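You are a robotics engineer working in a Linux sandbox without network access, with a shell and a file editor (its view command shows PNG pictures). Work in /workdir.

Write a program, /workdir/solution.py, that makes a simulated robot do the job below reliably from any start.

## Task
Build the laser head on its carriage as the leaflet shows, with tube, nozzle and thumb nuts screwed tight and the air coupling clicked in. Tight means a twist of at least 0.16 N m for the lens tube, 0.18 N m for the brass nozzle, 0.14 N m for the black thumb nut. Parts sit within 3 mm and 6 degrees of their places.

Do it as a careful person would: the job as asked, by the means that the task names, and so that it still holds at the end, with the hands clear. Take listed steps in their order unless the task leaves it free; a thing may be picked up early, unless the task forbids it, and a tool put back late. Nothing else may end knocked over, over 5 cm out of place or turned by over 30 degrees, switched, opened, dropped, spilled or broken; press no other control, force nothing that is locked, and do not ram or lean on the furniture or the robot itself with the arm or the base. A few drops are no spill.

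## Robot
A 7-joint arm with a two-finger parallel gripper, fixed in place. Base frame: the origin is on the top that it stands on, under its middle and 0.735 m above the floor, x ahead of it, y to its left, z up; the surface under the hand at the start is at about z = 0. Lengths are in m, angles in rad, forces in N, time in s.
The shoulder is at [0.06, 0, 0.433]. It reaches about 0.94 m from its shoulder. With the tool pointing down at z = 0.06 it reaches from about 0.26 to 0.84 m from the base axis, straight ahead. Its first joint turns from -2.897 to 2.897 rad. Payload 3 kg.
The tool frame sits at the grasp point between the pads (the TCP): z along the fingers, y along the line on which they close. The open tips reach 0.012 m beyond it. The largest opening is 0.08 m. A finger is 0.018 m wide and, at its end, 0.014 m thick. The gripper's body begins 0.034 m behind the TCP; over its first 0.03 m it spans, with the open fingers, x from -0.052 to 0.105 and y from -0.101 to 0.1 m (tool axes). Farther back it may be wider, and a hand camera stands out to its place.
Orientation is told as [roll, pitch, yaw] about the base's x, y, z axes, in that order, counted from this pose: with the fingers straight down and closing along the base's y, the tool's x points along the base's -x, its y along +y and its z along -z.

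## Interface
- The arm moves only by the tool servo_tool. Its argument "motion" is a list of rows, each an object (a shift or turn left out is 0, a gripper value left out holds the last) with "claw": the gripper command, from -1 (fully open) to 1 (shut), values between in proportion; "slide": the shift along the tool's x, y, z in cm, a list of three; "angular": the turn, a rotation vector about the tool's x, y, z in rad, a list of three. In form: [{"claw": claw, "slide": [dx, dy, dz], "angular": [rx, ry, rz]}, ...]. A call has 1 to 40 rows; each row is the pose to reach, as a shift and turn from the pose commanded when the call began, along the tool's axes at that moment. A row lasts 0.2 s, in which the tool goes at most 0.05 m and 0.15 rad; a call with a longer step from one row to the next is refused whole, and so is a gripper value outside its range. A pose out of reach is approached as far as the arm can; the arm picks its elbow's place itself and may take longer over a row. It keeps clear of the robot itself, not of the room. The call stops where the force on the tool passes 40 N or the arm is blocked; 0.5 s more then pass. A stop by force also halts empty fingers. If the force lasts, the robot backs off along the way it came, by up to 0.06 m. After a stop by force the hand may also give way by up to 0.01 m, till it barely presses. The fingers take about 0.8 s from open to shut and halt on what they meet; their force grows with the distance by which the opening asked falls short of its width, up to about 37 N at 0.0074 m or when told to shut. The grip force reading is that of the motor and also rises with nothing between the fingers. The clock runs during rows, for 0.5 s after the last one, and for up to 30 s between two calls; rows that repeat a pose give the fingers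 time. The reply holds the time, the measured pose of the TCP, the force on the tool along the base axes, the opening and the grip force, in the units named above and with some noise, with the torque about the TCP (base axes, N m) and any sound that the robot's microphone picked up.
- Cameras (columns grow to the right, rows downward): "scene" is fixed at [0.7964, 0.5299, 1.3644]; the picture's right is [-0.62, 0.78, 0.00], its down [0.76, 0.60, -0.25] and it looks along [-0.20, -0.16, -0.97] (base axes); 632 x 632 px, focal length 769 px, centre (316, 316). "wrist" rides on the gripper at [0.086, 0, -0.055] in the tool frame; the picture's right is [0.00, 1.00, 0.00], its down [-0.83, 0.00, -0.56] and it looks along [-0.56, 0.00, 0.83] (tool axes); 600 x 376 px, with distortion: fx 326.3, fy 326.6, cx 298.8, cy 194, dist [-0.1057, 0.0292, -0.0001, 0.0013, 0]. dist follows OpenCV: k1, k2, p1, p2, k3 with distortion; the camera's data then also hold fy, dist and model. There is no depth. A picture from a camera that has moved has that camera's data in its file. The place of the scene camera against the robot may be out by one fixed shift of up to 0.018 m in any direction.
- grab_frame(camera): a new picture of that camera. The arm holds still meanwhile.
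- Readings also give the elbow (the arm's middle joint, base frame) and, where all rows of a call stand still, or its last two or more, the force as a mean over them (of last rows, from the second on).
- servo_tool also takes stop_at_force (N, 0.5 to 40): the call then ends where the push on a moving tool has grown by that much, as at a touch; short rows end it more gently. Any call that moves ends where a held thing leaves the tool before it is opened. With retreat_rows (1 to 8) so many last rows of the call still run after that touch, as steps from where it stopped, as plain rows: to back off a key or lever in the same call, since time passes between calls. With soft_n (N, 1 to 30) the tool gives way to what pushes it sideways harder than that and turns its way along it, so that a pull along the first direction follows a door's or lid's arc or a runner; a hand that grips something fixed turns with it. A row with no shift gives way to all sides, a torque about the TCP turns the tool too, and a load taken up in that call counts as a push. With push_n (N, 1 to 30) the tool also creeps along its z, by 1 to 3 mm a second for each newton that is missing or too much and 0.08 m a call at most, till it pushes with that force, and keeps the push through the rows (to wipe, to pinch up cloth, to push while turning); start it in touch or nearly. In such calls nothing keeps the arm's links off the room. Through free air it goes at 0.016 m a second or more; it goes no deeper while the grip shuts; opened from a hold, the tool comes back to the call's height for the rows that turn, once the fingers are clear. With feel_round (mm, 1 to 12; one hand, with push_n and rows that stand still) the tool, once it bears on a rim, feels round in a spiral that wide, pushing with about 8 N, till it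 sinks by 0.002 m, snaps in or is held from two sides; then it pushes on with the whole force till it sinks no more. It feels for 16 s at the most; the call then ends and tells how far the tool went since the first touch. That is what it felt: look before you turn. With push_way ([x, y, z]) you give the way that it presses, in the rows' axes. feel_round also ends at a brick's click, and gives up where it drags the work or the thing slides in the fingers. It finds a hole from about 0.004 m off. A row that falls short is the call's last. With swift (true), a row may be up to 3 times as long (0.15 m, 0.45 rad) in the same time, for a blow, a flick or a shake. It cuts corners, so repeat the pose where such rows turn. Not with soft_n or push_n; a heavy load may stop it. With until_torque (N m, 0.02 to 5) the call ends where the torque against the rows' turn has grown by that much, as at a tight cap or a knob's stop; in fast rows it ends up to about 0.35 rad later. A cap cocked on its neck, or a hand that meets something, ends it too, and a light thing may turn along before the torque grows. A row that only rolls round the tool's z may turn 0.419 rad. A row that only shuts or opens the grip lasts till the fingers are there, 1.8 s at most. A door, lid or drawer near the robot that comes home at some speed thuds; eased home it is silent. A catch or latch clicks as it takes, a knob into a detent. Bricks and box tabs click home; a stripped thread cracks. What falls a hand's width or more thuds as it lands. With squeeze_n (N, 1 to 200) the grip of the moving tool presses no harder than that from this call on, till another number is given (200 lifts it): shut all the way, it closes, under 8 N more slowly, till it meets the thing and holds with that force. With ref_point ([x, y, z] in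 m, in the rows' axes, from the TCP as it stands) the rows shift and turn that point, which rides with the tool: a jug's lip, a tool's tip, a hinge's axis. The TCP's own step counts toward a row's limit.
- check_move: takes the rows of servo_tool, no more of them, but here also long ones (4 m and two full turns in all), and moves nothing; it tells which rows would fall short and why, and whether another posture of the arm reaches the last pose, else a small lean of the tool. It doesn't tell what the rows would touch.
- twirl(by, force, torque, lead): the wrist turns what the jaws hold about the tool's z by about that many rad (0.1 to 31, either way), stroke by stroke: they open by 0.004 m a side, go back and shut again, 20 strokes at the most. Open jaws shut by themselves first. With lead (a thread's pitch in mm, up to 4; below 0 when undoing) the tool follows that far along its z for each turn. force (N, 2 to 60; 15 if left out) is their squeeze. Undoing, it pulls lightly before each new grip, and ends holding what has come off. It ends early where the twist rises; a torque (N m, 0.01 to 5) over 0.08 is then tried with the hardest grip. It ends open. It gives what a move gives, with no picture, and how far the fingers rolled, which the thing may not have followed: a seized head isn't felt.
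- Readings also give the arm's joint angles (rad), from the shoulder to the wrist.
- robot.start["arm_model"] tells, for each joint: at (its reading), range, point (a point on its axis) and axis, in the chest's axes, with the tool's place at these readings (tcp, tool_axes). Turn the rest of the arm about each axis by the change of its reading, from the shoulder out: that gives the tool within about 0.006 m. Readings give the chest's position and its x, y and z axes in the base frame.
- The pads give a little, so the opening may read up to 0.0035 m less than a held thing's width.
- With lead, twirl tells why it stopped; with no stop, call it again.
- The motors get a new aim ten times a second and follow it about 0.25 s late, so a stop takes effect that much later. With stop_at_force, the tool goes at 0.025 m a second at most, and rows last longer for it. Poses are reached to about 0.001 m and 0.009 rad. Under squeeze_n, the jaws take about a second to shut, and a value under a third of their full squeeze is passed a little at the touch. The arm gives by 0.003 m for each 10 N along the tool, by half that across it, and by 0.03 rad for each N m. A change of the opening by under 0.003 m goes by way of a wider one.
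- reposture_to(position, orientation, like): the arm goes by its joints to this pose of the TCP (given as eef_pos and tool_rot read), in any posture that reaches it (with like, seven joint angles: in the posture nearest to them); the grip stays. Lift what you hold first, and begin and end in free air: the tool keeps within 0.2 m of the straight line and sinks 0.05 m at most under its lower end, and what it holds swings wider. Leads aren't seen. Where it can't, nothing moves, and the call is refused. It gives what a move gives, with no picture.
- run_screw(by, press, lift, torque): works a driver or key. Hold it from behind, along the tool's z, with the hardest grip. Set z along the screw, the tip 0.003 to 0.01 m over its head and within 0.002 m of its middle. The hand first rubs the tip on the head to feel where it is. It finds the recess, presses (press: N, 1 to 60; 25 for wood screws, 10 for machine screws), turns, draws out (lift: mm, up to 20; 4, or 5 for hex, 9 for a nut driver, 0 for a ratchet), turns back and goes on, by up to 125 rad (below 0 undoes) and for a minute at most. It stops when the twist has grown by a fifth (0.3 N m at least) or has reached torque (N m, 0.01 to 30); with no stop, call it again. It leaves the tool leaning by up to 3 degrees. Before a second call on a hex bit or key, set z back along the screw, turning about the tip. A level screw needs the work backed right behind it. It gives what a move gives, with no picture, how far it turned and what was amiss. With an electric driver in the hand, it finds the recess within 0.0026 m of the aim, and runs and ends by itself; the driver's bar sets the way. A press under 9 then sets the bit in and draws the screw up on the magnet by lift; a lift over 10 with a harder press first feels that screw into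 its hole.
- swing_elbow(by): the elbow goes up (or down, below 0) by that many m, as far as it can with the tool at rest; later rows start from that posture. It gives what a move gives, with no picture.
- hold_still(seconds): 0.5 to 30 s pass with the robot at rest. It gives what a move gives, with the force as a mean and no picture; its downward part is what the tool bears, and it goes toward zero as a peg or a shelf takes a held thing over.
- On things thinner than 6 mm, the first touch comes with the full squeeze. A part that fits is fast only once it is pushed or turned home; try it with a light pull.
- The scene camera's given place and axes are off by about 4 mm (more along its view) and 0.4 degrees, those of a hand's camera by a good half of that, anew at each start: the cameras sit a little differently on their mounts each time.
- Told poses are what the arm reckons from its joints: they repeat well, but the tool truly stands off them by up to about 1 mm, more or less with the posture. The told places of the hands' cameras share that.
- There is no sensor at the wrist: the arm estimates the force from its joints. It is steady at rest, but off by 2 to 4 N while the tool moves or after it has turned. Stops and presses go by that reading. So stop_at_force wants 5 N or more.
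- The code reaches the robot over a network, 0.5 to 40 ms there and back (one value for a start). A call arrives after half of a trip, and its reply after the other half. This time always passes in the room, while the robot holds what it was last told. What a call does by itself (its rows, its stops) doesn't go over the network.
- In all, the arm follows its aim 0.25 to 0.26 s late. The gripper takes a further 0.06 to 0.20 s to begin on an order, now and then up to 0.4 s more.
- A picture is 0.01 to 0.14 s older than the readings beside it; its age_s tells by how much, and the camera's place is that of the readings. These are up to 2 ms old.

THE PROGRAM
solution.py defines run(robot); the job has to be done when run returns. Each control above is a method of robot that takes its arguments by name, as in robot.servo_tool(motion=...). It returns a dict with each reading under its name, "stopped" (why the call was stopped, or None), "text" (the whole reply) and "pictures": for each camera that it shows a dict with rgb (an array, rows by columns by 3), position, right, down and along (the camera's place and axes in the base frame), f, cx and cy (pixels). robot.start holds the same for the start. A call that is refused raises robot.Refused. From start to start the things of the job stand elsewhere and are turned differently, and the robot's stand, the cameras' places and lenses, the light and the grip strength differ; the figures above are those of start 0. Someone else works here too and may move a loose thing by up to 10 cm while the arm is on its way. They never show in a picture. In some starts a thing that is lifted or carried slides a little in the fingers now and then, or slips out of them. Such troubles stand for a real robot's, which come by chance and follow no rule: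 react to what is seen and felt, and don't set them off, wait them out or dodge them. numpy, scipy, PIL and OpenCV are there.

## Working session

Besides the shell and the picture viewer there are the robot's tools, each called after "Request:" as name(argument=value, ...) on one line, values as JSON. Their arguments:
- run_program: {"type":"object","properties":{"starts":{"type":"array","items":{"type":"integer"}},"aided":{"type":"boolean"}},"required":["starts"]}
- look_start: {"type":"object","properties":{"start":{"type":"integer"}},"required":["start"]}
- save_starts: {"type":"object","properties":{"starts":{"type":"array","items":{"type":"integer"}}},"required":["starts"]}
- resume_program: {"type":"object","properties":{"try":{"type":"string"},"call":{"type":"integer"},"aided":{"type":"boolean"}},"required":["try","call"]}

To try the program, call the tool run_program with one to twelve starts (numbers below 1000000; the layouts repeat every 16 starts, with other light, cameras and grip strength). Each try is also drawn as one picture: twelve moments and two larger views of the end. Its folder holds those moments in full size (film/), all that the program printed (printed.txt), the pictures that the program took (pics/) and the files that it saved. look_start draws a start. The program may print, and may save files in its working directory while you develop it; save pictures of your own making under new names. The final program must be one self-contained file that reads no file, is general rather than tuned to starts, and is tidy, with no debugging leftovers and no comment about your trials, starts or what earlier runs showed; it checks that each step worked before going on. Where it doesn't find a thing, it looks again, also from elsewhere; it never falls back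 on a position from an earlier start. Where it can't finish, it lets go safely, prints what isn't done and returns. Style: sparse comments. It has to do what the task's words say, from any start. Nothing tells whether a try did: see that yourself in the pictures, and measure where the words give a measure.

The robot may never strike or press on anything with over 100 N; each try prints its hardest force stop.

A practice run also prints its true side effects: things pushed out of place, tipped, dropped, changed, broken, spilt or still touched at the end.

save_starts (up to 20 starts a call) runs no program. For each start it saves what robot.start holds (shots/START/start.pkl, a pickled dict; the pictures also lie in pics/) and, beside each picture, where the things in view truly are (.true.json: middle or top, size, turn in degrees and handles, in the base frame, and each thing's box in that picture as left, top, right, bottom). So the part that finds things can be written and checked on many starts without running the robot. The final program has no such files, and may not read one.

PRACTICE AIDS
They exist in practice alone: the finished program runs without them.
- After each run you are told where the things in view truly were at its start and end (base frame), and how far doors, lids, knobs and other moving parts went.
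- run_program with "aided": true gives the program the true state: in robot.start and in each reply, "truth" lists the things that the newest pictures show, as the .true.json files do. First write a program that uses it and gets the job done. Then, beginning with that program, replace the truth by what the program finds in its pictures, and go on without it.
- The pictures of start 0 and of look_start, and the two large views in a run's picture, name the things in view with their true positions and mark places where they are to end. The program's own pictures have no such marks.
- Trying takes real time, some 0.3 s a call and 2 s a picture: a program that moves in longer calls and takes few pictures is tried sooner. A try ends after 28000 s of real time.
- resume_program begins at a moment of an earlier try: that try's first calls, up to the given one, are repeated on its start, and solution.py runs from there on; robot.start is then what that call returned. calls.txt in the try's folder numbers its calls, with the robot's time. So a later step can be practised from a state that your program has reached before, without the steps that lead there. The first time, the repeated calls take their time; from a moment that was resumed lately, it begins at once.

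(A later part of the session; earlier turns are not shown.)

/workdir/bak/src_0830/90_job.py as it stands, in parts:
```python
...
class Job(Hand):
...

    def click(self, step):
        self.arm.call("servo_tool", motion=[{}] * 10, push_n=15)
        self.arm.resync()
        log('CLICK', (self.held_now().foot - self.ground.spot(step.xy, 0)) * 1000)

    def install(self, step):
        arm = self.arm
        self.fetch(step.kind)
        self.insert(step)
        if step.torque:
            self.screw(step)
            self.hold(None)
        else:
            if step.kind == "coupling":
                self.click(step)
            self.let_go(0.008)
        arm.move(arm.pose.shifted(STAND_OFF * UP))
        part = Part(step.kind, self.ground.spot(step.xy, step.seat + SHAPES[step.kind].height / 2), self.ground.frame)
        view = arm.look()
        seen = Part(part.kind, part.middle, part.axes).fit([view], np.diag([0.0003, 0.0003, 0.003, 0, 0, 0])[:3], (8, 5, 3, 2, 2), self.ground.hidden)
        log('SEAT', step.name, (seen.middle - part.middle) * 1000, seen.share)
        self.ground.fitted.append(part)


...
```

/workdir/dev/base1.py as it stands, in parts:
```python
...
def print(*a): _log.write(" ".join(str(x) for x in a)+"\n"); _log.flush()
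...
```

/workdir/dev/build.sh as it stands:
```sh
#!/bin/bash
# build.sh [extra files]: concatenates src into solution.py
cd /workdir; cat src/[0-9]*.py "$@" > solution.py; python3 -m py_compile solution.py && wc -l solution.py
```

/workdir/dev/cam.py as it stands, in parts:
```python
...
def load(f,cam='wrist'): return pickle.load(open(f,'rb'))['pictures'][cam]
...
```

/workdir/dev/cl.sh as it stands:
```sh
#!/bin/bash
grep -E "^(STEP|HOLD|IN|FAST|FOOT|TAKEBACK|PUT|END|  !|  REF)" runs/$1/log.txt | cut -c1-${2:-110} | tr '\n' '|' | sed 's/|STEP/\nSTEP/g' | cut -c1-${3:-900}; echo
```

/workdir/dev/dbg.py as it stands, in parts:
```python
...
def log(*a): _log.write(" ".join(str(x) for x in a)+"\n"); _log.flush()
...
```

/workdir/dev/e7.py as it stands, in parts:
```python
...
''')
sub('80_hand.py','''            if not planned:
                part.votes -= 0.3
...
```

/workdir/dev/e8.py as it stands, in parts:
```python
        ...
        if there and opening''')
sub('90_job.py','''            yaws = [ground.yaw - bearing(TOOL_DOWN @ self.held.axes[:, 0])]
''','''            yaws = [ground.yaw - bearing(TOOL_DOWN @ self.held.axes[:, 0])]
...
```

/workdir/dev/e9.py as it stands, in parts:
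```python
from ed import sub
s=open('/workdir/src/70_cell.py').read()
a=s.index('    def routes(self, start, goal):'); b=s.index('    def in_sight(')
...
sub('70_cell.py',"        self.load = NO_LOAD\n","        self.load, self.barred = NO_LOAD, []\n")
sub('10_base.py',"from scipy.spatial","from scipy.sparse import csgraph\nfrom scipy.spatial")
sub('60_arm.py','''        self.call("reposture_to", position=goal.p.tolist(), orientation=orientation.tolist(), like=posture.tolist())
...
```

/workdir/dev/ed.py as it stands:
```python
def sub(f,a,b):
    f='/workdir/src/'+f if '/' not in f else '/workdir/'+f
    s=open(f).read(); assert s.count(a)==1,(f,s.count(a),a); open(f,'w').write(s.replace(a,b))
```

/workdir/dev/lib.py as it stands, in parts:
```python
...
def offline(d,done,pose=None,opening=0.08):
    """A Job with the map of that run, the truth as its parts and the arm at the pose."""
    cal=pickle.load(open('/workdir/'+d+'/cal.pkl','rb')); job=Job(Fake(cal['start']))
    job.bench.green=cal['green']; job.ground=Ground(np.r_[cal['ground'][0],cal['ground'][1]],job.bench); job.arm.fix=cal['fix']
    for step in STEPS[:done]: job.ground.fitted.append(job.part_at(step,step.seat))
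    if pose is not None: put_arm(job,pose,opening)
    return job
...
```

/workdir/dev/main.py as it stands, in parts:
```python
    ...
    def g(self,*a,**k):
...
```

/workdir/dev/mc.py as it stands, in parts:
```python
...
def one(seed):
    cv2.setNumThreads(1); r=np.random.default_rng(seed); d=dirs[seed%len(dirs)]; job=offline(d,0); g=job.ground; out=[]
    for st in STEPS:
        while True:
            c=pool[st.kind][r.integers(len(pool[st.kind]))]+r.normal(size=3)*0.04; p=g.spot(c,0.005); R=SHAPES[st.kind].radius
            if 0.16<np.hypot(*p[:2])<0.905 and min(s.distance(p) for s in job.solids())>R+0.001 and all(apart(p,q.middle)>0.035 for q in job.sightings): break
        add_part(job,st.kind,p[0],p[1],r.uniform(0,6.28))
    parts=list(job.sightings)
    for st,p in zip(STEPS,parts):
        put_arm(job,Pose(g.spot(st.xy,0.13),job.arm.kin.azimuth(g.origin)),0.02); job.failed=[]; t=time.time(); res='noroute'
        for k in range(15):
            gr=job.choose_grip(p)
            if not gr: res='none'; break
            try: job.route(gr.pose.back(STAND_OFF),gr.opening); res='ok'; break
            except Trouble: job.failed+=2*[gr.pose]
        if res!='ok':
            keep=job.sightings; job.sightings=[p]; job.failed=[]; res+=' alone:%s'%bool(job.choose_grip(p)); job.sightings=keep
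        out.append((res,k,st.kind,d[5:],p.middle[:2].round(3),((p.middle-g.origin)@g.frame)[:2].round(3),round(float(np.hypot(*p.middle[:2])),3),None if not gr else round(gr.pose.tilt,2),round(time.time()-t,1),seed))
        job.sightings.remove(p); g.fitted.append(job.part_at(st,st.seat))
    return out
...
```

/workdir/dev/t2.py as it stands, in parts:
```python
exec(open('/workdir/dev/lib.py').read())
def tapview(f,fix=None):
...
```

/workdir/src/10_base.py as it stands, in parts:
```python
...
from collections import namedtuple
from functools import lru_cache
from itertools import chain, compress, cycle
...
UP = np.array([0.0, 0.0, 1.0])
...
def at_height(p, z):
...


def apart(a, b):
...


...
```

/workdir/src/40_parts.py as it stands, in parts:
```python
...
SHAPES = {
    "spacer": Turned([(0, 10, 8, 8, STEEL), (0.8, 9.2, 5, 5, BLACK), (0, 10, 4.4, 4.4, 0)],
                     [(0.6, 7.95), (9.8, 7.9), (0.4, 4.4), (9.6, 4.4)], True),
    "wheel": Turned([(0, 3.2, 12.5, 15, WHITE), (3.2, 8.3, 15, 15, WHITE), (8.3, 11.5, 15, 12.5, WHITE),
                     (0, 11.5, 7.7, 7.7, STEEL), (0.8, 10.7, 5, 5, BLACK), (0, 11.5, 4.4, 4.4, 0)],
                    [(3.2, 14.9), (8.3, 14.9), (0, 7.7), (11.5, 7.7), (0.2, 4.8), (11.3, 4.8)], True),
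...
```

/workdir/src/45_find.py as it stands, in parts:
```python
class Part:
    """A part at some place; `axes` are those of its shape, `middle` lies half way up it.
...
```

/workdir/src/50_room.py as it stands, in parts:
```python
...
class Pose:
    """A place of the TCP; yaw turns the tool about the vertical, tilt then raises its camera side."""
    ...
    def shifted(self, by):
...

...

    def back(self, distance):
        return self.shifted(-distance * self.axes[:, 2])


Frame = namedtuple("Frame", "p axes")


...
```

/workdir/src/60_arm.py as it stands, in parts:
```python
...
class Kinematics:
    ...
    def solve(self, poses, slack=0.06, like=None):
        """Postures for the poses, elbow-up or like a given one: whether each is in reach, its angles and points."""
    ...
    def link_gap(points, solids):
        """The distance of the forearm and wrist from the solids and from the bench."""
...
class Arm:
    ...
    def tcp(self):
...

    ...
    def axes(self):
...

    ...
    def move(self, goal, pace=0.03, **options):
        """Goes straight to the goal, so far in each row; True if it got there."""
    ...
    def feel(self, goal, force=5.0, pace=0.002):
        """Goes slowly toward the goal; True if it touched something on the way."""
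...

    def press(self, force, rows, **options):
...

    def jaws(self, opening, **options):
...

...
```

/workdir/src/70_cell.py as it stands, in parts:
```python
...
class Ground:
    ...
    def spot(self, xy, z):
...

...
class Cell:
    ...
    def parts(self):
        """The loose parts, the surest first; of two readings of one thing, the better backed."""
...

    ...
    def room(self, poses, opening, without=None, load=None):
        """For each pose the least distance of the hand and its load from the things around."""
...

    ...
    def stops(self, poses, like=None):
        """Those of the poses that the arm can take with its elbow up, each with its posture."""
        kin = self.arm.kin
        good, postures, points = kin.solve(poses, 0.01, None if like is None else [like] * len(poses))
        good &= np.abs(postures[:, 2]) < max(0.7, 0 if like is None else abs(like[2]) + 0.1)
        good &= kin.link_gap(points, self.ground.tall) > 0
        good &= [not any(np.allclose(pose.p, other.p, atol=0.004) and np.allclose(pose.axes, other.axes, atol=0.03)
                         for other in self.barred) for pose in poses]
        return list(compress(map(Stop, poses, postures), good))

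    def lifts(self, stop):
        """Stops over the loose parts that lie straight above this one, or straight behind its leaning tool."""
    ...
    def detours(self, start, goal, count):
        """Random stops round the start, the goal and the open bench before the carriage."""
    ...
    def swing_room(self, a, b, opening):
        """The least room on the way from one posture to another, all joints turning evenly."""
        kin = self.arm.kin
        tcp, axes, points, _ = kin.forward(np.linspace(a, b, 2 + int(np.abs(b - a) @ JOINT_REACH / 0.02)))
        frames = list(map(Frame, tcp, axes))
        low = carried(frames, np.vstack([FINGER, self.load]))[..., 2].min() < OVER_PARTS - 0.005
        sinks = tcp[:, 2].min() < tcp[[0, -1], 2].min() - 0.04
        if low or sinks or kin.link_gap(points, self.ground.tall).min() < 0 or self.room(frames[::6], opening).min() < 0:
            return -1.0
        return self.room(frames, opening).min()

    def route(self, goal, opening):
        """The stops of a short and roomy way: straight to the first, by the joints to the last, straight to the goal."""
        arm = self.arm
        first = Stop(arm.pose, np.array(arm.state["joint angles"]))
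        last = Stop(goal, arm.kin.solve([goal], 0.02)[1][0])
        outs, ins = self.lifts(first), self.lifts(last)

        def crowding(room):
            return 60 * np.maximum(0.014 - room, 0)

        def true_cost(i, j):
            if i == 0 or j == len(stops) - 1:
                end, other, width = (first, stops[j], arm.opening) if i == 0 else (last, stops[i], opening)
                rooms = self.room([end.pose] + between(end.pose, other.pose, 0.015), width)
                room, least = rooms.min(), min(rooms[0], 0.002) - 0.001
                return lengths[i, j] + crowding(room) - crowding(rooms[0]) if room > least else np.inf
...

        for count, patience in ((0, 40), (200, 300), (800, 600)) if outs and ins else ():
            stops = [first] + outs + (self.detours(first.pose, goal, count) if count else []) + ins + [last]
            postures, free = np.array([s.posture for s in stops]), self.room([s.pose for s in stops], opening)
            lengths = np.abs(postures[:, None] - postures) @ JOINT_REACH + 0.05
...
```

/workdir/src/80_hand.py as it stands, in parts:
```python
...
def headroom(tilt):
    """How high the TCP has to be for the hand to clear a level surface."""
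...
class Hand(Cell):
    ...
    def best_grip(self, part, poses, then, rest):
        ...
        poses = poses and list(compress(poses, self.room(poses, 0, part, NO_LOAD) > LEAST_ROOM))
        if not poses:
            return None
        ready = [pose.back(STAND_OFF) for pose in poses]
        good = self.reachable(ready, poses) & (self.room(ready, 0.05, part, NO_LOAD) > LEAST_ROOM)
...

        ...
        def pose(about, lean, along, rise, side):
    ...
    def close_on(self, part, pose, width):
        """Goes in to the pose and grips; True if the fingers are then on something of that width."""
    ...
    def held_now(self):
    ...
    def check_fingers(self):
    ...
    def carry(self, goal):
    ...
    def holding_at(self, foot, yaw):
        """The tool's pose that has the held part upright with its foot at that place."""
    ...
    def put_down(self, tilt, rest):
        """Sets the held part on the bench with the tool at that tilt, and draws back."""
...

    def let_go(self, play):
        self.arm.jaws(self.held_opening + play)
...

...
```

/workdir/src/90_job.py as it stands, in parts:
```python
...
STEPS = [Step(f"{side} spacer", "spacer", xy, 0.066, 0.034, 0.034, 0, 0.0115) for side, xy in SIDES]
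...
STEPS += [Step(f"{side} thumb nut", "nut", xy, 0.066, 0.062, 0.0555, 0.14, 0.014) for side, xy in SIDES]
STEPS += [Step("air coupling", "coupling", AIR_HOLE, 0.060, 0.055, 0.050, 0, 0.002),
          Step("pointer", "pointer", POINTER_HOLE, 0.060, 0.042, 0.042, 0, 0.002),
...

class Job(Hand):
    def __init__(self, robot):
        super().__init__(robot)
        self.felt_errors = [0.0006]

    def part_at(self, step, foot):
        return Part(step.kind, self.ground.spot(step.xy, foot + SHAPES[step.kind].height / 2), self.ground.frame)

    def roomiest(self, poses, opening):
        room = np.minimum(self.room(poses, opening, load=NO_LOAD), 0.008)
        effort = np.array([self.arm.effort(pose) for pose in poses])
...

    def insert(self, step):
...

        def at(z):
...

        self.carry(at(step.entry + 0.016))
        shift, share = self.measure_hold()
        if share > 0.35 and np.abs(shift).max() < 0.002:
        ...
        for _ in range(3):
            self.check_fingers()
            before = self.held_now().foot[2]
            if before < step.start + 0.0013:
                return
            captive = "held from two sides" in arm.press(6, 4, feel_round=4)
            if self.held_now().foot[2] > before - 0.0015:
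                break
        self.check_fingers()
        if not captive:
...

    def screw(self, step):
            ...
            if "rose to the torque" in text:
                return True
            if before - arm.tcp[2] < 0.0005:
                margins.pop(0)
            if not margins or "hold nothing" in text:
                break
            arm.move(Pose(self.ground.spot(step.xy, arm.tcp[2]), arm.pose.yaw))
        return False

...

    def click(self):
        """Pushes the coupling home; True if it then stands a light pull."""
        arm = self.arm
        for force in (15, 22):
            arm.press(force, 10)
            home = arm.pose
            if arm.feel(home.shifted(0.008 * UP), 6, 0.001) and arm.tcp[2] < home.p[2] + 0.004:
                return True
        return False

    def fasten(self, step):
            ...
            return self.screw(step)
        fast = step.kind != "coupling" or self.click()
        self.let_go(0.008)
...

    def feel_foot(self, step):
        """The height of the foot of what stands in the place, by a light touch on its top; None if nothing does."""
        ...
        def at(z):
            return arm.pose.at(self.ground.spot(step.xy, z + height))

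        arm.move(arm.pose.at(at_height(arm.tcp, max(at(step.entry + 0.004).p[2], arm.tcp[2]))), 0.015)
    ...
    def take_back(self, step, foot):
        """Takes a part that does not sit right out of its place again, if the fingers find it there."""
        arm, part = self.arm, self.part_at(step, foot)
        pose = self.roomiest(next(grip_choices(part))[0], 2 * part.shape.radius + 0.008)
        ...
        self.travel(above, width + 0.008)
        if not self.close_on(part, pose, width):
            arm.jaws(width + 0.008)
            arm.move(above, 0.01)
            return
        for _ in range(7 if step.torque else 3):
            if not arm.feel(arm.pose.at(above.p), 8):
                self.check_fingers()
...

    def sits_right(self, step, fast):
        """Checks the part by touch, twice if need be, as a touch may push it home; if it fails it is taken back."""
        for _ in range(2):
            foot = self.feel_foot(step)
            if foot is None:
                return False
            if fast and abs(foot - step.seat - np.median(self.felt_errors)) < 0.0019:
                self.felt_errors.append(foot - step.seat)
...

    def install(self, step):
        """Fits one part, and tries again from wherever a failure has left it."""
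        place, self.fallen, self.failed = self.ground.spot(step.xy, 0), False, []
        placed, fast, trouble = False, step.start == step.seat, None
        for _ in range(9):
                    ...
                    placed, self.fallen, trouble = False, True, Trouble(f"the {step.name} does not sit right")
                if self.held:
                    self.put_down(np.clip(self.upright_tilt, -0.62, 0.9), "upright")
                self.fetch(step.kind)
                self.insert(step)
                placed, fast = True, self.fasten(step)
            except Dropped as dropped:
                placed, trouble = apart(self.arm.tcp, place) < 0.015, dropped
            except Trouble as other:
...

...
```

```bash
cd /workdir/dev; python3 - <<'E'
from ed import sub
sub('70_cell.py','''        kin = self.arm.kin
        good, postures, points = kin.solve(poses, 0.01, None if like is None else [like] * len(poses))
        good &= np.abs(postures[:, 2]) < max(0.7, 0 if like is None else abs(like[2]) + 0.1)
        good &= kin.link_gap(points, self.ground.tall) > 0
        good &= [not any(np.allclose(pose.p, other.p, atol=0.004) and np.allclose(pose.axes, other.axes, atol=0.03)
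                         for other in self.barred) for pose in poses]
        return list(compress(map(Stop, poses, postures), good))
''','''        kin = self.arm.kin
        poses = [pose for pose in poses if not any(np.allclose(pose.p, other.p, atol=0.004) and
                                                   np.allclose(pose.axes, other.axes, atol=0.03) for other in self.barred)]
        if not poses:
            return []
        good, postures, points = kin.solve(poses, 0.01, None if like is None else [like] * len(poses))
        good &= np.abs(postures[:, 2]) < max(0.7, 0 if like is None else abs(like[2]) + 0.1)
        return list(compress(map(Stop, poses, postures), good & (kin.link_gap(points, self.ground.tall) > 0)))
''')
sub('70_cell.py','''        poses = [pose for pose in poses if not any(np.allclose(pose.p, other.p, atol=0.004) and
                                                   np.allclose(pose.axes, other.axes, atol=0.03) for other in self.barred)]
        if not poses:
''','''        poses = [pose for pose in poses if not any(map(pose.like, self.barred))]
        if not poses:
''')
sub('50_room.py','''    def back(self, distance):
        return self.shifted(-distance * self.axes[:, 2])
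''','''    def back(self, distance):
        return self.shifted(-distance * self.axes[:, 2])

    def like(self, other):
        return np.allclose(self.p, other.p, atol=0.004) and np.allclose(self.axes, other.axes, atol=0.03)
''')
sub('70_cell.py','''        sinks = tcp[:, 2].min() < tcp[[0, -1], 2].min() - 0.04
        if low or sinks or kin.link_gap(points, self.ground.tall).min() < 0 or self.room(frames[::6], opening).min() < 0:
            return -1.0
        return self.room(frames, opening).min()
''','''        sinks = tcp[:, 2].min() < tcp[[0, -1], 2].min() - 0.04
        strays = np.linalg.norm(tcp - np.linspace(tcp[0], tcp[-1], len(tcp)), axis=1).max() > 0.18
        if low or sinks or strays or kin.link_gap(points, self.ground.tall).min() < 0:
            return -1.0
        return -1.0 if self.room(frames[::6], opening).min() < 0 else self.room(frames, opening).min()
''')
sub('70_cell.py','''        """The stops of a short and roomy way: straight to the first, by the joints to the last, straight to the goal."""
''','''        """The stops of a short, roomy way: straight to the first, by the joints to the last, straight to the goal."""
''')
sub('70_cell.py','''        outs, ins = self.lifts(first), self.lifts(last)
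''','''        outs, ins = self.lifts(first), [stop for stop in self.lifts(last) if not any(map(stop.pose.like, self.barred))]
''')
sub('70_cell.py','''        poses = [pose for pose in poses if not any(map(pose.like, self.barred))]
        if not poses:
            return []
''','''        if not poses:
            return []
''')
sub('70_cell.py','''        outs, ins = self.lifts(first), [stop for stop in self.lifts(last) if not any(map(stop.pose.like, self.barred))]

        def crowding(room):
''','''
        def allowed(some):
            return [stop for stop in some if stop is first or not any(map(stop.pose.like, self.barred))]

        def crowding(room):
''')
sub('70_cell.py','''        for count, patience in ((0, 40), (200, 300), (800, 600)) if outs and ins else ():
            stops = [first] + outs + (self.detours(first.pose, goal, count) if count else []) + ins + [last]
''','''        outs, ins = allowed(self.lifts(first)), allowed(self.lifts(last))
        for count, patience in ((0, 40), (200, 300), (800, 600)) if outs and ins else ():
            stops = [first] + outs + (allowed(self.detours(first.pose, goal, count)) if count else []) + ins + [last]
''')
# job
sub('90_job.py','AIR_HOLE, 0.060, 0.055, 0.050','AIR_HOLE, 0.060, 0.056, 0.050')
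sub('90_job.py','''class Job(Hand):
    def __init__(self, robot):
        super().__init__(robot)
        self.felt_errors = [0.0006]

    def part_at(self, step, foot):
        return Part(step.kind, self.ground.spot(step.xy, foot + SHAPES[step.kind].height / 2), self.ground.frame)
''','''class Job(Hand):
    """Fits the parts. `centre` is where the hand has felt the place of the present one to be."""

    def __init__(self, robot):
        super().__init__(robot)
        self.centre, self.felt_errors = None, [0.0006]

    def part_at(self, step, foot):
        return Part(step.kind, at_height(self.centre, foot + SHAPES[step.kind].height / 2), self.ground.frame)
''')
sub('90_job.py','''        self.carry(at(step.entry + 0.016))
''','''        self.centre = ground.spot(step.xy, 0)
        self.carry(at(step.entry + 0.016))
''')
sub('90_job.py','''            before = self.held_now().foot[2]
            if before < step.start + 0.0013:
                return
            captive = "held from two sides" in arm.press(6, 4, feel_round=4)
            if self.held_now().foot[2] > before - 0.0015:
                break
''','''            self.centre = self.held_now().foot
            if self.centre[2] < step.start + 0.0013:
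                return
            captive = "held from two sides" in arm.press(6, 4, feel_round=4)
            if self.held_now().foot[2] > self.centre[2] - 0.0015:
                break
''')
sub('90_job.py','''            arm.move(Pose(self.ground.spot(step.xy, arm.tcp[2]), arm.pose.yaw))
''','''            arm.move(Pose(at_height(self.centre, arm.tcp[2]), arm.pose.yaw))
''')
sub('90_job.py','''    def click(self):
        """Pushes the coupling home; True if it then stands a light pull."""
        arm = self.arm
        for force in (15, 22):
            arm.press(force, 10)
            home = arm.pose
            if arm.feel(home.shifted(0.008 * UP), 6, 0.001) and arm.tcp[2] < home.p[2] + 0.004:
                return True
        return False
''','''    def click(self, step):
        """Pushes the coupling home; True if it went all the way and then stands a light pull."""
        arm = self.arm
        for force in (15, 22, 22):
            snapped = "snap" in arm.press(force, 10)
            home = arm.pose
            fast = arm.feel(home.shifted(0.008 * UP), 6, 0.001) and arm.tcp[2] < home.p[2] + 0.004
            if fast and (snapped or self.held_now().foot[2] < step.seat + 0.0012):
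                return True
            arm.move(self.holding_at(self.ground.spot(step.xy, self.held_now().foot[2]), home.yaw))
        return False
''')
sub('90_job.py','self.click()','self.click(step)')
sub('90_job.py','''            return arm.pose.at(self.ground.spot(step.xy, z + height))
''','''            return arm.pose.at(at_height(self.centre, z + height))
''')
sub('90_job.py','''        """Takes a part that does not sit right out of its place again, if the fingers find it there."""
''','''        """Takes a part that does not sit right out of its place again; False if the fingers do not find it there."""
''')
sub('90_job.py','''        if not self.close_on(part, pose, width):
            arm.jaws(width + 0.008)
            arm.move(above, 0.01)
            return
''','''        if not self.close_on(part, pose, width):
            self.centre = arm.tcp
            arm.jaws(width + 0.008)
            arm.move(above, 0.01)
            return False
''')
sub('90_job.py','''                self.check_fingers()
                return
            if step.torque:''','''                self.check_fingers()
                return True
            if step.torque:''')
sub('90_job.py','''        for _ in range(2):
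            foot = self.feel_foot(step)
            if foot is None:
                return False
''','''        for last_touch in (False, True, True):
            foot = self.feel_foot(step)
            if foot is None:
                break
''')
sub('90_job.py','''                return True
        self.take_back(step, foot)
        return False
''','''                return True
            if last_touch and self.take_back(step, foot):
                break
        return False
''')
sub('90_job.py','''        place, self.fallen, self.failed = self.ground.spot(step.xy, 0), False, []
''','''        self.centre, self.fallen, self.failed = self.ground.spot(step.xy, 0), False, []
''')
sub('90_job.py','apart(self.arm.tcp, place) < 0.015','apart(self.arm.tcp, self.centre) < 0.015')
sub('90_job.py','''        if self.held:
            try:
                self.put_down(np.clip(self.upright_tilt, -0.62, 0.9), "upright")
            except Trouble:
                pass
''','''        if self.held:
            with suppress(Trouble):
                self.put_aside()
        if self.held:
            arm.feel(arm.pose.at(at_height(arm.tcp, headroom(arm.pose.tilt))), 5, 0.004)
            self.let_go(0.008)
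''')
sub('90_job.py','''                    self.put_down(np.clip(self.upright_tilt, -0.62, 0.9), "upright")
''','''                    self.put_aside()
''')
sub('80_hand.py','''    def let_go(self, play):''','''    def put_aside(self):
        self.put_down(np.clip(self.upright_tilt, -0.62, 0.9), "upright")

    def let_go(self, play):''')
sub('10_base.py','''from functools import''','''from contextlib import suppress
from functools import''')
sub('dev/lib.py','for step in STEPS[:done]: job.ground.fitted.append(job.part_at(step,step.seat))','for step in STEPS[:done]: job.centre=job.ground.spot(step.xy,0); job.ground.fitted.append(job.part_at(step,step.seat))')
sub('dev/mc.py','job.sightings.remove(p); g.fitted','job.sightings.remove(p); job.centre=g.spot(st.xy,0); g.fitted')
E
sed -n '/def insert/,/def screw/p' ../src/90_job.py; python3 t27.py 0 4; awk 'length>120{print FILENAME": "FNR}' ../src/*.py
```

```text
    def insert(self, step):
        """Lowers the held part into its place as far as it goes without a push or a turn."""
        arm, ground = self.arm, self.ground
        yaws = ground.yaw + np.radians(np.arange(0, 360, 10))
        if step.kind == "slide":
            yaws = [ground.yaw - bearing(TOOL_DOWN @ self.held.axes[:, 0])]
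        elif step.torque:
            # With the wrist wound back, the first stroke catches the thread before the fingers let go.
            yaws = arm.kin.azimuth(ground.spot(step.xy, 0)) + arm.kin.middle + np.radians(np.arange(90, 131, 10))
        poses = [self.holding_at(ground.spot(step.xy, step.start), yaw) for yaw in yaws]
        yaw = self.roomiest(poses, self.held_opening + 0.008).yaw

        def at(z):
            return self.holding_at(ground.spot(step.xy, z), yaw)

        self.centre = ground.spot(step.xy, 0)
        self.carry(at(step.entry + 0.016))
        shift, share = self.measure_hold()
        if share > 0.35 and np.abs(shift).max() < 0.002:
            self.hold(self.held.moved(self.held.middle + shift, self.held.axes))
        arm.feel(at(step.entry + 0.005), 5, 0.004) or arm.feel(at(step.start - 0.003))
        for _ in range(3):
            self.check_fingers()
            self.centre = self.held_now().foot
            if self.centre[2] < step.start + 0.0013:
                return
            captive = "held from two sides" in arm.press(6, 4, feel_round=4)
            if self.held_now().foot[2] > self.centre[2] - 0.0015:
                break
        self.check_fingers()
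        if not captive:
            arm.move(arm.pose.shifted((step.entry + 0.016 - step.start) * UP), 0.01)
            raise Trouble(f"the {step.name} did not go in")

    def screw(self, step):
0 spacer (0.344 -0.061) | tw 36 tilt -0.62 IN 7 stops 0.5s room 8 OUT 7 stops 0.4s room 4
1 spacer (0.344 -0.061) | tw 36 tilt -0.62 IN 7 stops 0.5s room 8 OUT 7 stops 0.6s room 4
2 wheel (0.163 0.053) | tw 129 tilt -0.62 IN 2 stops 0.1s room 12 OUT 5 stops 0.9s room 5
3 spacer (0.344 -0.061) | tw 60 tilt -0.62 IN 8 stops 3.2s room 4 OUT 7 stops 0.6s room 5
```

```bash
cd /workdir; python3 - <<'E'
import glob,re,numpy as np
R=[]
for f in glob.glob('runs/02[0-9]*/log.txt')+glob.glob('runs/01[5-9]*/log.txt'):
    L=open(f).read().split('\n'); h=None
    for i,l in enumerate(L):
        m=re.match(r'HOLD (\w+) \[(.*?)\] ([\d.]+) true \[\(array\(\[(.*?)\]\)',l)
        if m: h=([float(x) for x in m.group(2).split()],float(m.group(3)),[float(x) for x in m.group(4).split(',')],m.group(1))
        m=re.match(r'IN (.*) \[(.*)\] (.*)',l)
        if m and h and h[1]>0.35 and max(map(abs,h[0]))<2:
            v=[float(x) for x in m.group(2).split()]
            R.append((h[0][0],h[0][1],h[2][0],h[2][1],v[0],v[1],'feel_round' in L[i-1],h[3]!='slide')); h=None
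R=np.array(R); R=R[R[:,7]>0]; print(len(R))
for k,n in ((0,'x'),(1,'y')):
    print(n,'meas sd %.2f true sd %.2f diff sd %.2f'%(R[:,k].std(),R[:,2+k].std(),(R[:,k]-R[:,2+k]).std()),'slope true~meas',np.polyfit(R[:,k],R[:,2+k],1).round(2))
    F=R[R[:,6]>0]; print('  felt',len(F),'resid sd %.2f'%F[:,4+k].std(),'slope resid~meas',np.polyfit(F[:,k],F[:,4+k],1).round(2),'all',np.polyfit(R[:,k],R[:,4+k],1).round(2))
E
```

```text
215
x meas sd 0.60 true sd 1.10 diff sd 1.15 slope true~meas [ 0.35 -0.23]
  felt 74 resid sd 0.79 slope resid~meas [0.56 0.1 ] all [0.4  0.06]
y meas sd 0.61 true sd 0.52 diff sd 0.75 slope true~meas [ 0.11 -0.01]
  felt 74 resid sd 0.49 slope resid~meas [-0.18  0.08] all [-0.17  0.04]
```

```bash
cd /workdir/dev; python3 - <<'E'
from ed import sub
sub('90_job.py','''            self.centre = self.held_now().foot
''','''            self.centre = arm.tcp + arm.axes @ (self.held.foot * (1, 0, 1))
''')
E
cd ..; dev/build.sh dev/dbg.py dev/main.py; python3 -m pyflakes solution.py 2>/dev/null | head
```

```text
2034 solution.py
```

Request:
run_program(starts=[41,12,57], aided=true)

```text
start 41: the program ran to its end; ended at 1151 s after 366 calls; force stops 0; side effects: none; picture: runs/024_start41/film.png
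truly, at the start (base frame, m): blue mirror slide middle [0.49, 0.593, 0.018], turned -31.0 degrees; red dot pointer middle [0.454, 0.241, 0.017], turned -132.0 degrees; mounted lens middle [0.599, 0.526, 0.008], turned -92.0 degrees; red seal ring middle [0.585, 0.33, 0.004], turned -11.0 degrees; steel spacer middle [0.2, 0.101, 0.005], turned -36.0 degrees; white guide wheel middle [0.278, 0.234, 0.006], turned -121.0 degrees; steel spacer middle [0.345, -0.06, 0.005], turned 142.0 degrees; white guide wheel middle [0.212, 0.388, 0.006], turned -57.0 degrees; air coupling middle [0.54, 0.37, 0.015], turned -45.0 degrees; lens tube middle [0.359, 0.472, 0.018], turned 125.0 degrees; brass nozzle middle [0.444, 0.442, 0.021], turned 9.0 degrees; black thumb nut middle [0.115, 0.396, 0.007], turned -115.0 degrees; black thumb nut middle [0.333, 0.387, 0.007], turned -147.0 degrees; leaflet middle [0.552, 0.088, 0.133], turned -135.0 degrees; drilled block middle [0.297, 0.071, 0.008], turned -135.0 degrees
truly, at the end (base frame, m): blue mirror slide middle [0.434, 0.307, 0.06], turned -135.0 degrees; red dot pointer middle [0.381, 0.235, 0.059], turned -133.0 degrees; white guide wheel middle [0.387, 0.345, 0.05], turned -76.0 degrees; white guide wheel middle [0.334, 0.292, 0.05], turned -75.0 degrees; air coupling middle [0.363, 0.254, 0.065], turned -45.0 degrees; lens tube middle [0.403, 0.276, 0.078], turned -113.0 degrees; brass nozzle middle [0.403, 0.276, 0.11], turned 51.0 degrees; black thumb nut middle [0.334, 0.291, 0.062], turned 6.0 degrees; black thumb nut middle [0.387, 0.345, 0.062], turned -98.0 degrees; leaflet middle [0.552, 0.088, 0.133], turned -135.0 degrees; drilled block middle [0.297, 0.071, 0.008], turned -135.0 degrees

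start 12: the program ran to its end; ended at 1193 s after 365 calls; force stops 0; side effects: none; picture: runs/024_start12/film.png
truly, at the start (base frame, m): blue mirror slide middle [0.677, 0.273, 0.018], turned -9.0 degrees; red dot pointer middle [0.401, 0.072, 0.017], turned 113.0 degrees; mounted lens middle [0.592, 0.161, 0.008], turned -19.0 degrees; red seal ring middle [0.721, 0.131, 0.004], turned -68.0 degrees; steel spacer middle [0.576, 0.243, 0.005], turned -168.0 degrees; white guide wheel middle [0.164, 0.054, 0.006], turned 85.0 degrees; steel spacer middle [0.563, 0.29, 0.005], turned 179.0 degrees; white guide wheel middle [0.398, 0.291, 0.006], turned 72.0 degrees; air coupling middle [0.249, 0.195, 0.015], turned 87.0 degrees; lens tube middle [0.462, 0.066, 0.018], turned 100.0 degrees; brass nozzle middle [0.364, 0.206, 0.021], turned 102.0 degrees; black thumb nut middle [0.204, 0.253, 0.007], turned -6.0 degrees; black thumb nut middle [0.366, 0.133, 0.007], turned -17.0 degrees; leaflet middle [0.477, -0.091, 0.133], turned 174.0 degrees
truly, at the end (base frame, m): blue mirror slide middle [0.524, 0.16, 0.06], turned 180.0 degrees; red dot pointer middle [0.436, 0.147, 0.059], turned 125.0 degrees; white guide wheel middle [0.442, 0.22, 0.05], turned 46.0 degrees; white guide wheel middle [0.518, 0.22, 0.05], turned 56.0 degrees; air coupling middle [0.436, 0.173, 0.065], turned 69.0 degrees; lens tube middle [0.48, 0.16, 0.078], turned -163.0 degrees; brass nozzle middle [0.48, 0.16, 0.11], turned 105.0 degrees; black thumb nut middle [0.442, 0.22, 0.062], turned 72.0 degrees; black thumb nut middle [0.518, 0.22, 0.062], turned -6.0 degrees; leaflet middle [0.477, -0.092, 0.133], turned 174.0 degrees; drilled block middle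 [0.26, 0.09, 0.008], turned 180.0 degrees

start 57: the program ran to its end; ended at 1148 s after 338 calls; force stops 0; side effects: none; picture: runs/024_start57/film.png
truly, at the start (base frame, m): blue mirror slide middle [0.49, 0.593, 0.018], turned -31.0 degrees; red dot pointer middle [0.454, 0.241, 0.017], turned -132.0 degrees; mounted lens middle [0.599, 0.526, 0.008], turned -92.0 degrees; red seal ring middle [0.585, 0.33, 0.004], turned -11.0 degrees; steel spacer middle [0.2, 0.101, 0.005], turned -36.0 degrees; white guide wheel middle [0.278, 0.234, 0.006], turned -121.0 degrees; steel spacer middle [0.345, -0.06, 0.005], turned 142.0 degrees; white guide wheel middle [0.212, 0.388, 0.006], turned -57.0 degrees; air coupling middle [0.54, 0.37, 0.015], turned -45.0 degrees; lens tube middle [0.359, 0.472, 0.018], turned 125.0 degrees; brass nozzle middle [0.444, 0.442, 0.021], turned 9.0 degrees; black thumb nut middle [0.115, 0.396, 0.007], turned -115.0 degrees; black thumb nut middle [0.333, 0.387, 0.007], turned -147.0 degrees
truly, at the end (base frame, m): blue mirror slide middle [0.434, 0.307, 0.06], turned -136.0 degrees; red dot pointer middle [0.381, 0.236, 0.059], turned -129.0 degrees; white guide wheel middle [0.388, 0.345, 0.05], turned -76.0 degrees; white guide wheel middle [0.334, 0.292, 0.05], turned -78.0 degrees; air coupling middle [0.363, 0.254, 0.065], turned -38.0 degrees; lens tube middle [0.403, 0.276, 0.078], turned -132.0 degrees; brass nozzle middle [0.403, 0.276, 0.11], turned 129.0 degrees; black thumb nut middle [0.334, 0.291, 0.062], turned -6.0 degrees; black thumb nut middle [0.387, 0.345, 0.062], turned -99.0 degrees; leaflet middle [0.552, 0.088, 0.133], turned -135.0 degrees
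```

```bash
cd /workdir; for s in 41 12 57; do echo == $s; cat runs/024_start$s/printed.txt; dev/cl.sh 024_start$s 70 520 | grep -E "!|TAKEBACK|False|REF"; grep FOOT runs/024_start$s/log.txt | awk '{printf "%s ",$NF}'; echo; done
```

```text
== 41
STEP left spacer call 55|PUT spacer -0.35 upright|  ! travel Trouble a move ended early (the held thing left the tool; t|  ! check_fingers Dropped the spacer left the fingers|  ! put_down Dropped the spacer left the fingers|PUT spacer -0.62 upright|HOLD spacer [-0.1  0.8 -0. ] 0.56 true [(array([ 0.4, -0.9, -0.2]), 0)|IN left spacer [  0.2  -0.4 -33.7] 0.034|FAST left spacer True|FOOT left spacer 0.0
0.0 0.3 -0.5 -0.5 0.2 0.2 0.7 -0.1 -0.1 0.3 0.1 0.3 -0.2 
== 12
STEP mirror slide call 228|  ! travel Trouble a move ended early (the held thing left the tool; t|  ! check_fingers Dropped the slide left the fingers|  ! insert Dropped the slide left the fingers|PUT slide 0.0 lying|PUT slide -0.62 upright|HOLD slide [0.6 0.1 0. ] 0.72 true [(array([-0.2,  0.1,  0.5]), 0)]|IN mirror slide [ -0.5   0.2 -42. ] 0.042|FAST mirror slide True|FOOT mirror slide -0.0
0.3 0.2 -0.5 -0.4 0.4 0.6 0.8 0.4 -0.0 0.5 0.3 0.5 -0.1 
== 57
STEP pointer call 210|  ! no grip pointer [0.4558 0.2398 0.017 ] upright|HOLD pointer [-0.8  0.1  0. ] 0.35 true [(array([-1.6, -0.2,  0.1]), 1|IN pointer [ -0.1   0.5 -42. ] 0.042|FAST pointer True|FOOT pointer 0.5
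0.3 0.4 -0.2 -0.2 0.5 0.5 0.4 0.5 0.2 0.6 0.4 0.5 0.3 
```

View /workdir/runs/024_start12/film.png

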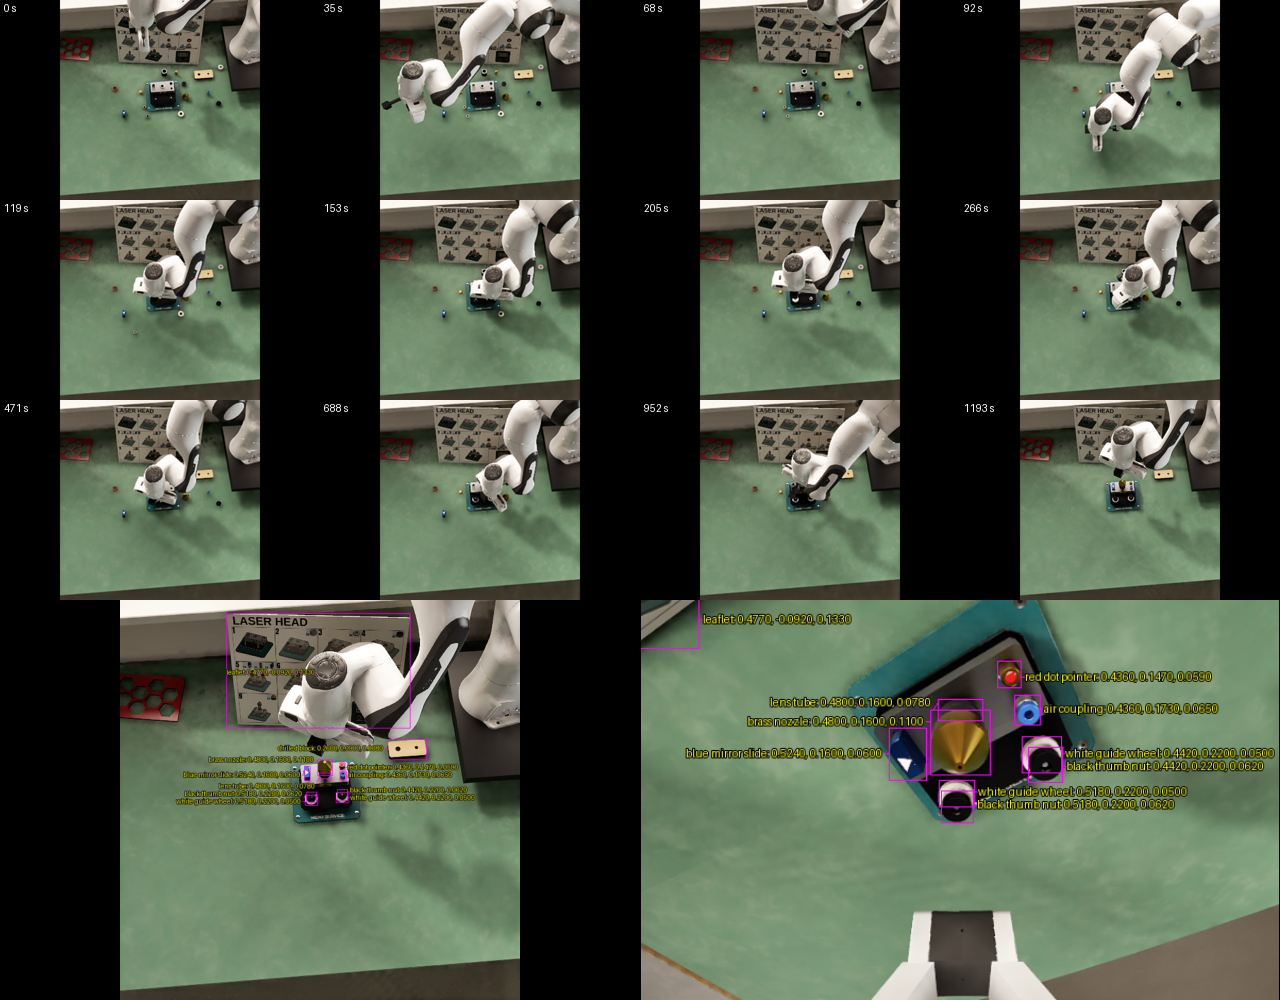

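```bash
cd /workdir; python3 - <<'E'
import glob,pickle
last=None
for f in sorted(glob.glob('runs/024_start12/g*.pkl')):
    g=pickle.load(open(f,'rb'))
    t=[t for t in g['truth'] if t['name']=='leaflet']
    if t:
        c=(t[0]['centre'],t[0].get('yaw'),t[0].get('tilt'))
        if c!=last: print(f[-9:],g['tag'],c)
        else: print(f[-8:-4],end=' ')
        last=c
E
n=$(grep -n "STEP pointer" runs/024_start57/log.txt | cut -d: -f1); sed -n "$n,$((n+24))p" runs/024_start57/log.txt | sed 's/ q \[[^]]*\]//' | cut -c1-170
```

```text
g0003.pkl  ([0.477, -0.091, 0.133], 174.0, 0)
0006 0008 0010 0024 0027 0031 0033 0045 0051 0070 0084 0091 0106 g0122.pkl right wheel ([0.477, -0.092, 0.133], 174.0, 0)
0128 0143 0150 0167 0173 0191 0197 0212 0219 0231 0239 0254 0275 0287 0294 0309 0315 0327 0333 0347 0353 STEP pointer call 210
  ! no grip pointer [0.4558 0.2398 0.017 ] upright
  #211 servo 1  727.3 [0.3626, 0.254, 0.1088] [0.005, -0.002, 1.138] F [2.0, -0.2, -1.3] o 0.08 0.1 
  #212 repos 0  728.9 [0.4686, 0.2541, 0.0923] [0.0, 0.302, 0.804] F [0.2, 0.9, 0.0] o 0.08 0.1 
  #213 picture wrist pointer
  saw pointer(0.454 0.240 t0.72 v0.41)
  grip pointer [0.4544 0.2403 0.032 ] upright tw -67 tilt 0.00 open 0.024 then 0.00 upright
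  #214 servo 1  731.7 [0.4686, 0.2541, 0.0922] [0.0, 0.3, 0.806] F [0.3, 0.3, 0.6] o 0.0243 0.1 
  #215 repos 0  734.1 [0.4542, 0.2399, 0.0867] [0.003, -0.002, -0.628] F [1.9, 0.0, 0.4] o 0.0243 0.1 
  #216 picture wrist pointer
  saw ring(0.587 0.330 t1.13 v1.50) wheel(0.434 0.118 t0.53 v-0.02) spacer(0.405 0.089 t0.51 v-0.04)
  #217 servo 1  737.3 [0.4542, 0.24, 0.0866] [0.002, -0.002, -0.625] F [0.5, 0.1, 0.3] o 0.08 0.0 
  #218 repos 0  738.8 [0.4938, 0.2293, 0.1425] [-0.003, 0.3, -0.816] F [0.2, -1.2, -1.0] o 0.08 0.1 
  #219 picture wrist pointer
  saw ring(0.587 0.330 t1.14 v1.50) pointer(0.455 0.241 t0.81 v0.37)
  grip pointer [0.455  0.2414 0.032 ] upright tw 101 tilt 0.00 open 0.024 then 0.00 upright
  #220 servo 1  741.5 [0.4938, 0.2293, 0.1423] [-0.003, 0.298, -0.816] F [0.4, -1.1, -0.3] o 0.0243 0.1 
  #221 repos 0  745.7 [0.4548, 0.2417, 0.0869] [-0.004, 0.0, 2.304] F [2.3, 0.4, 0.1] o 0.0243 0.1 
  #222 picture wrist pointer
  saw nozzle(0.445 0.443 t0.90 v1.50) pointer(0.456 0.240 t0.82 v0.64)
  #223 servo 4  748.5 [0.4556, 0.2402, 0.0719] [-0.004, 0.0, 2.302] F [-0.5, 1.6, -1.0] o 0.0243 0.0 
  #224 servo 11 {'stop_at_force': 8} 751.2 [0.4553, 0.2405, 0.0318] [-0.004, 0.0, 2.304] F [4.0, 0.0, 1.6] o 0.0243 0.0 
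  #225 servo 1 {'squeeze_n': 30} 752.2 [0.4554, 0.2406, 0.0319] [-0.004, 0.0, 2.304] F [3.8, 0.0, 2.3] o 0.0112 23.5 
TOOK pointer [0.4555 0.2399 0.017 ] [ 0.5847  0.     14.8984] open 0.0112 [('pointer', [0.455, 0.241, 0.017], 1, -132.0)]
  #226 servo 5  753.9 [0.4545, 0.2398, 0.1175] [-0.004, 0.0, 2.304] F [1.9, -0.3, -1.8] o 0.0112 22.9 
```

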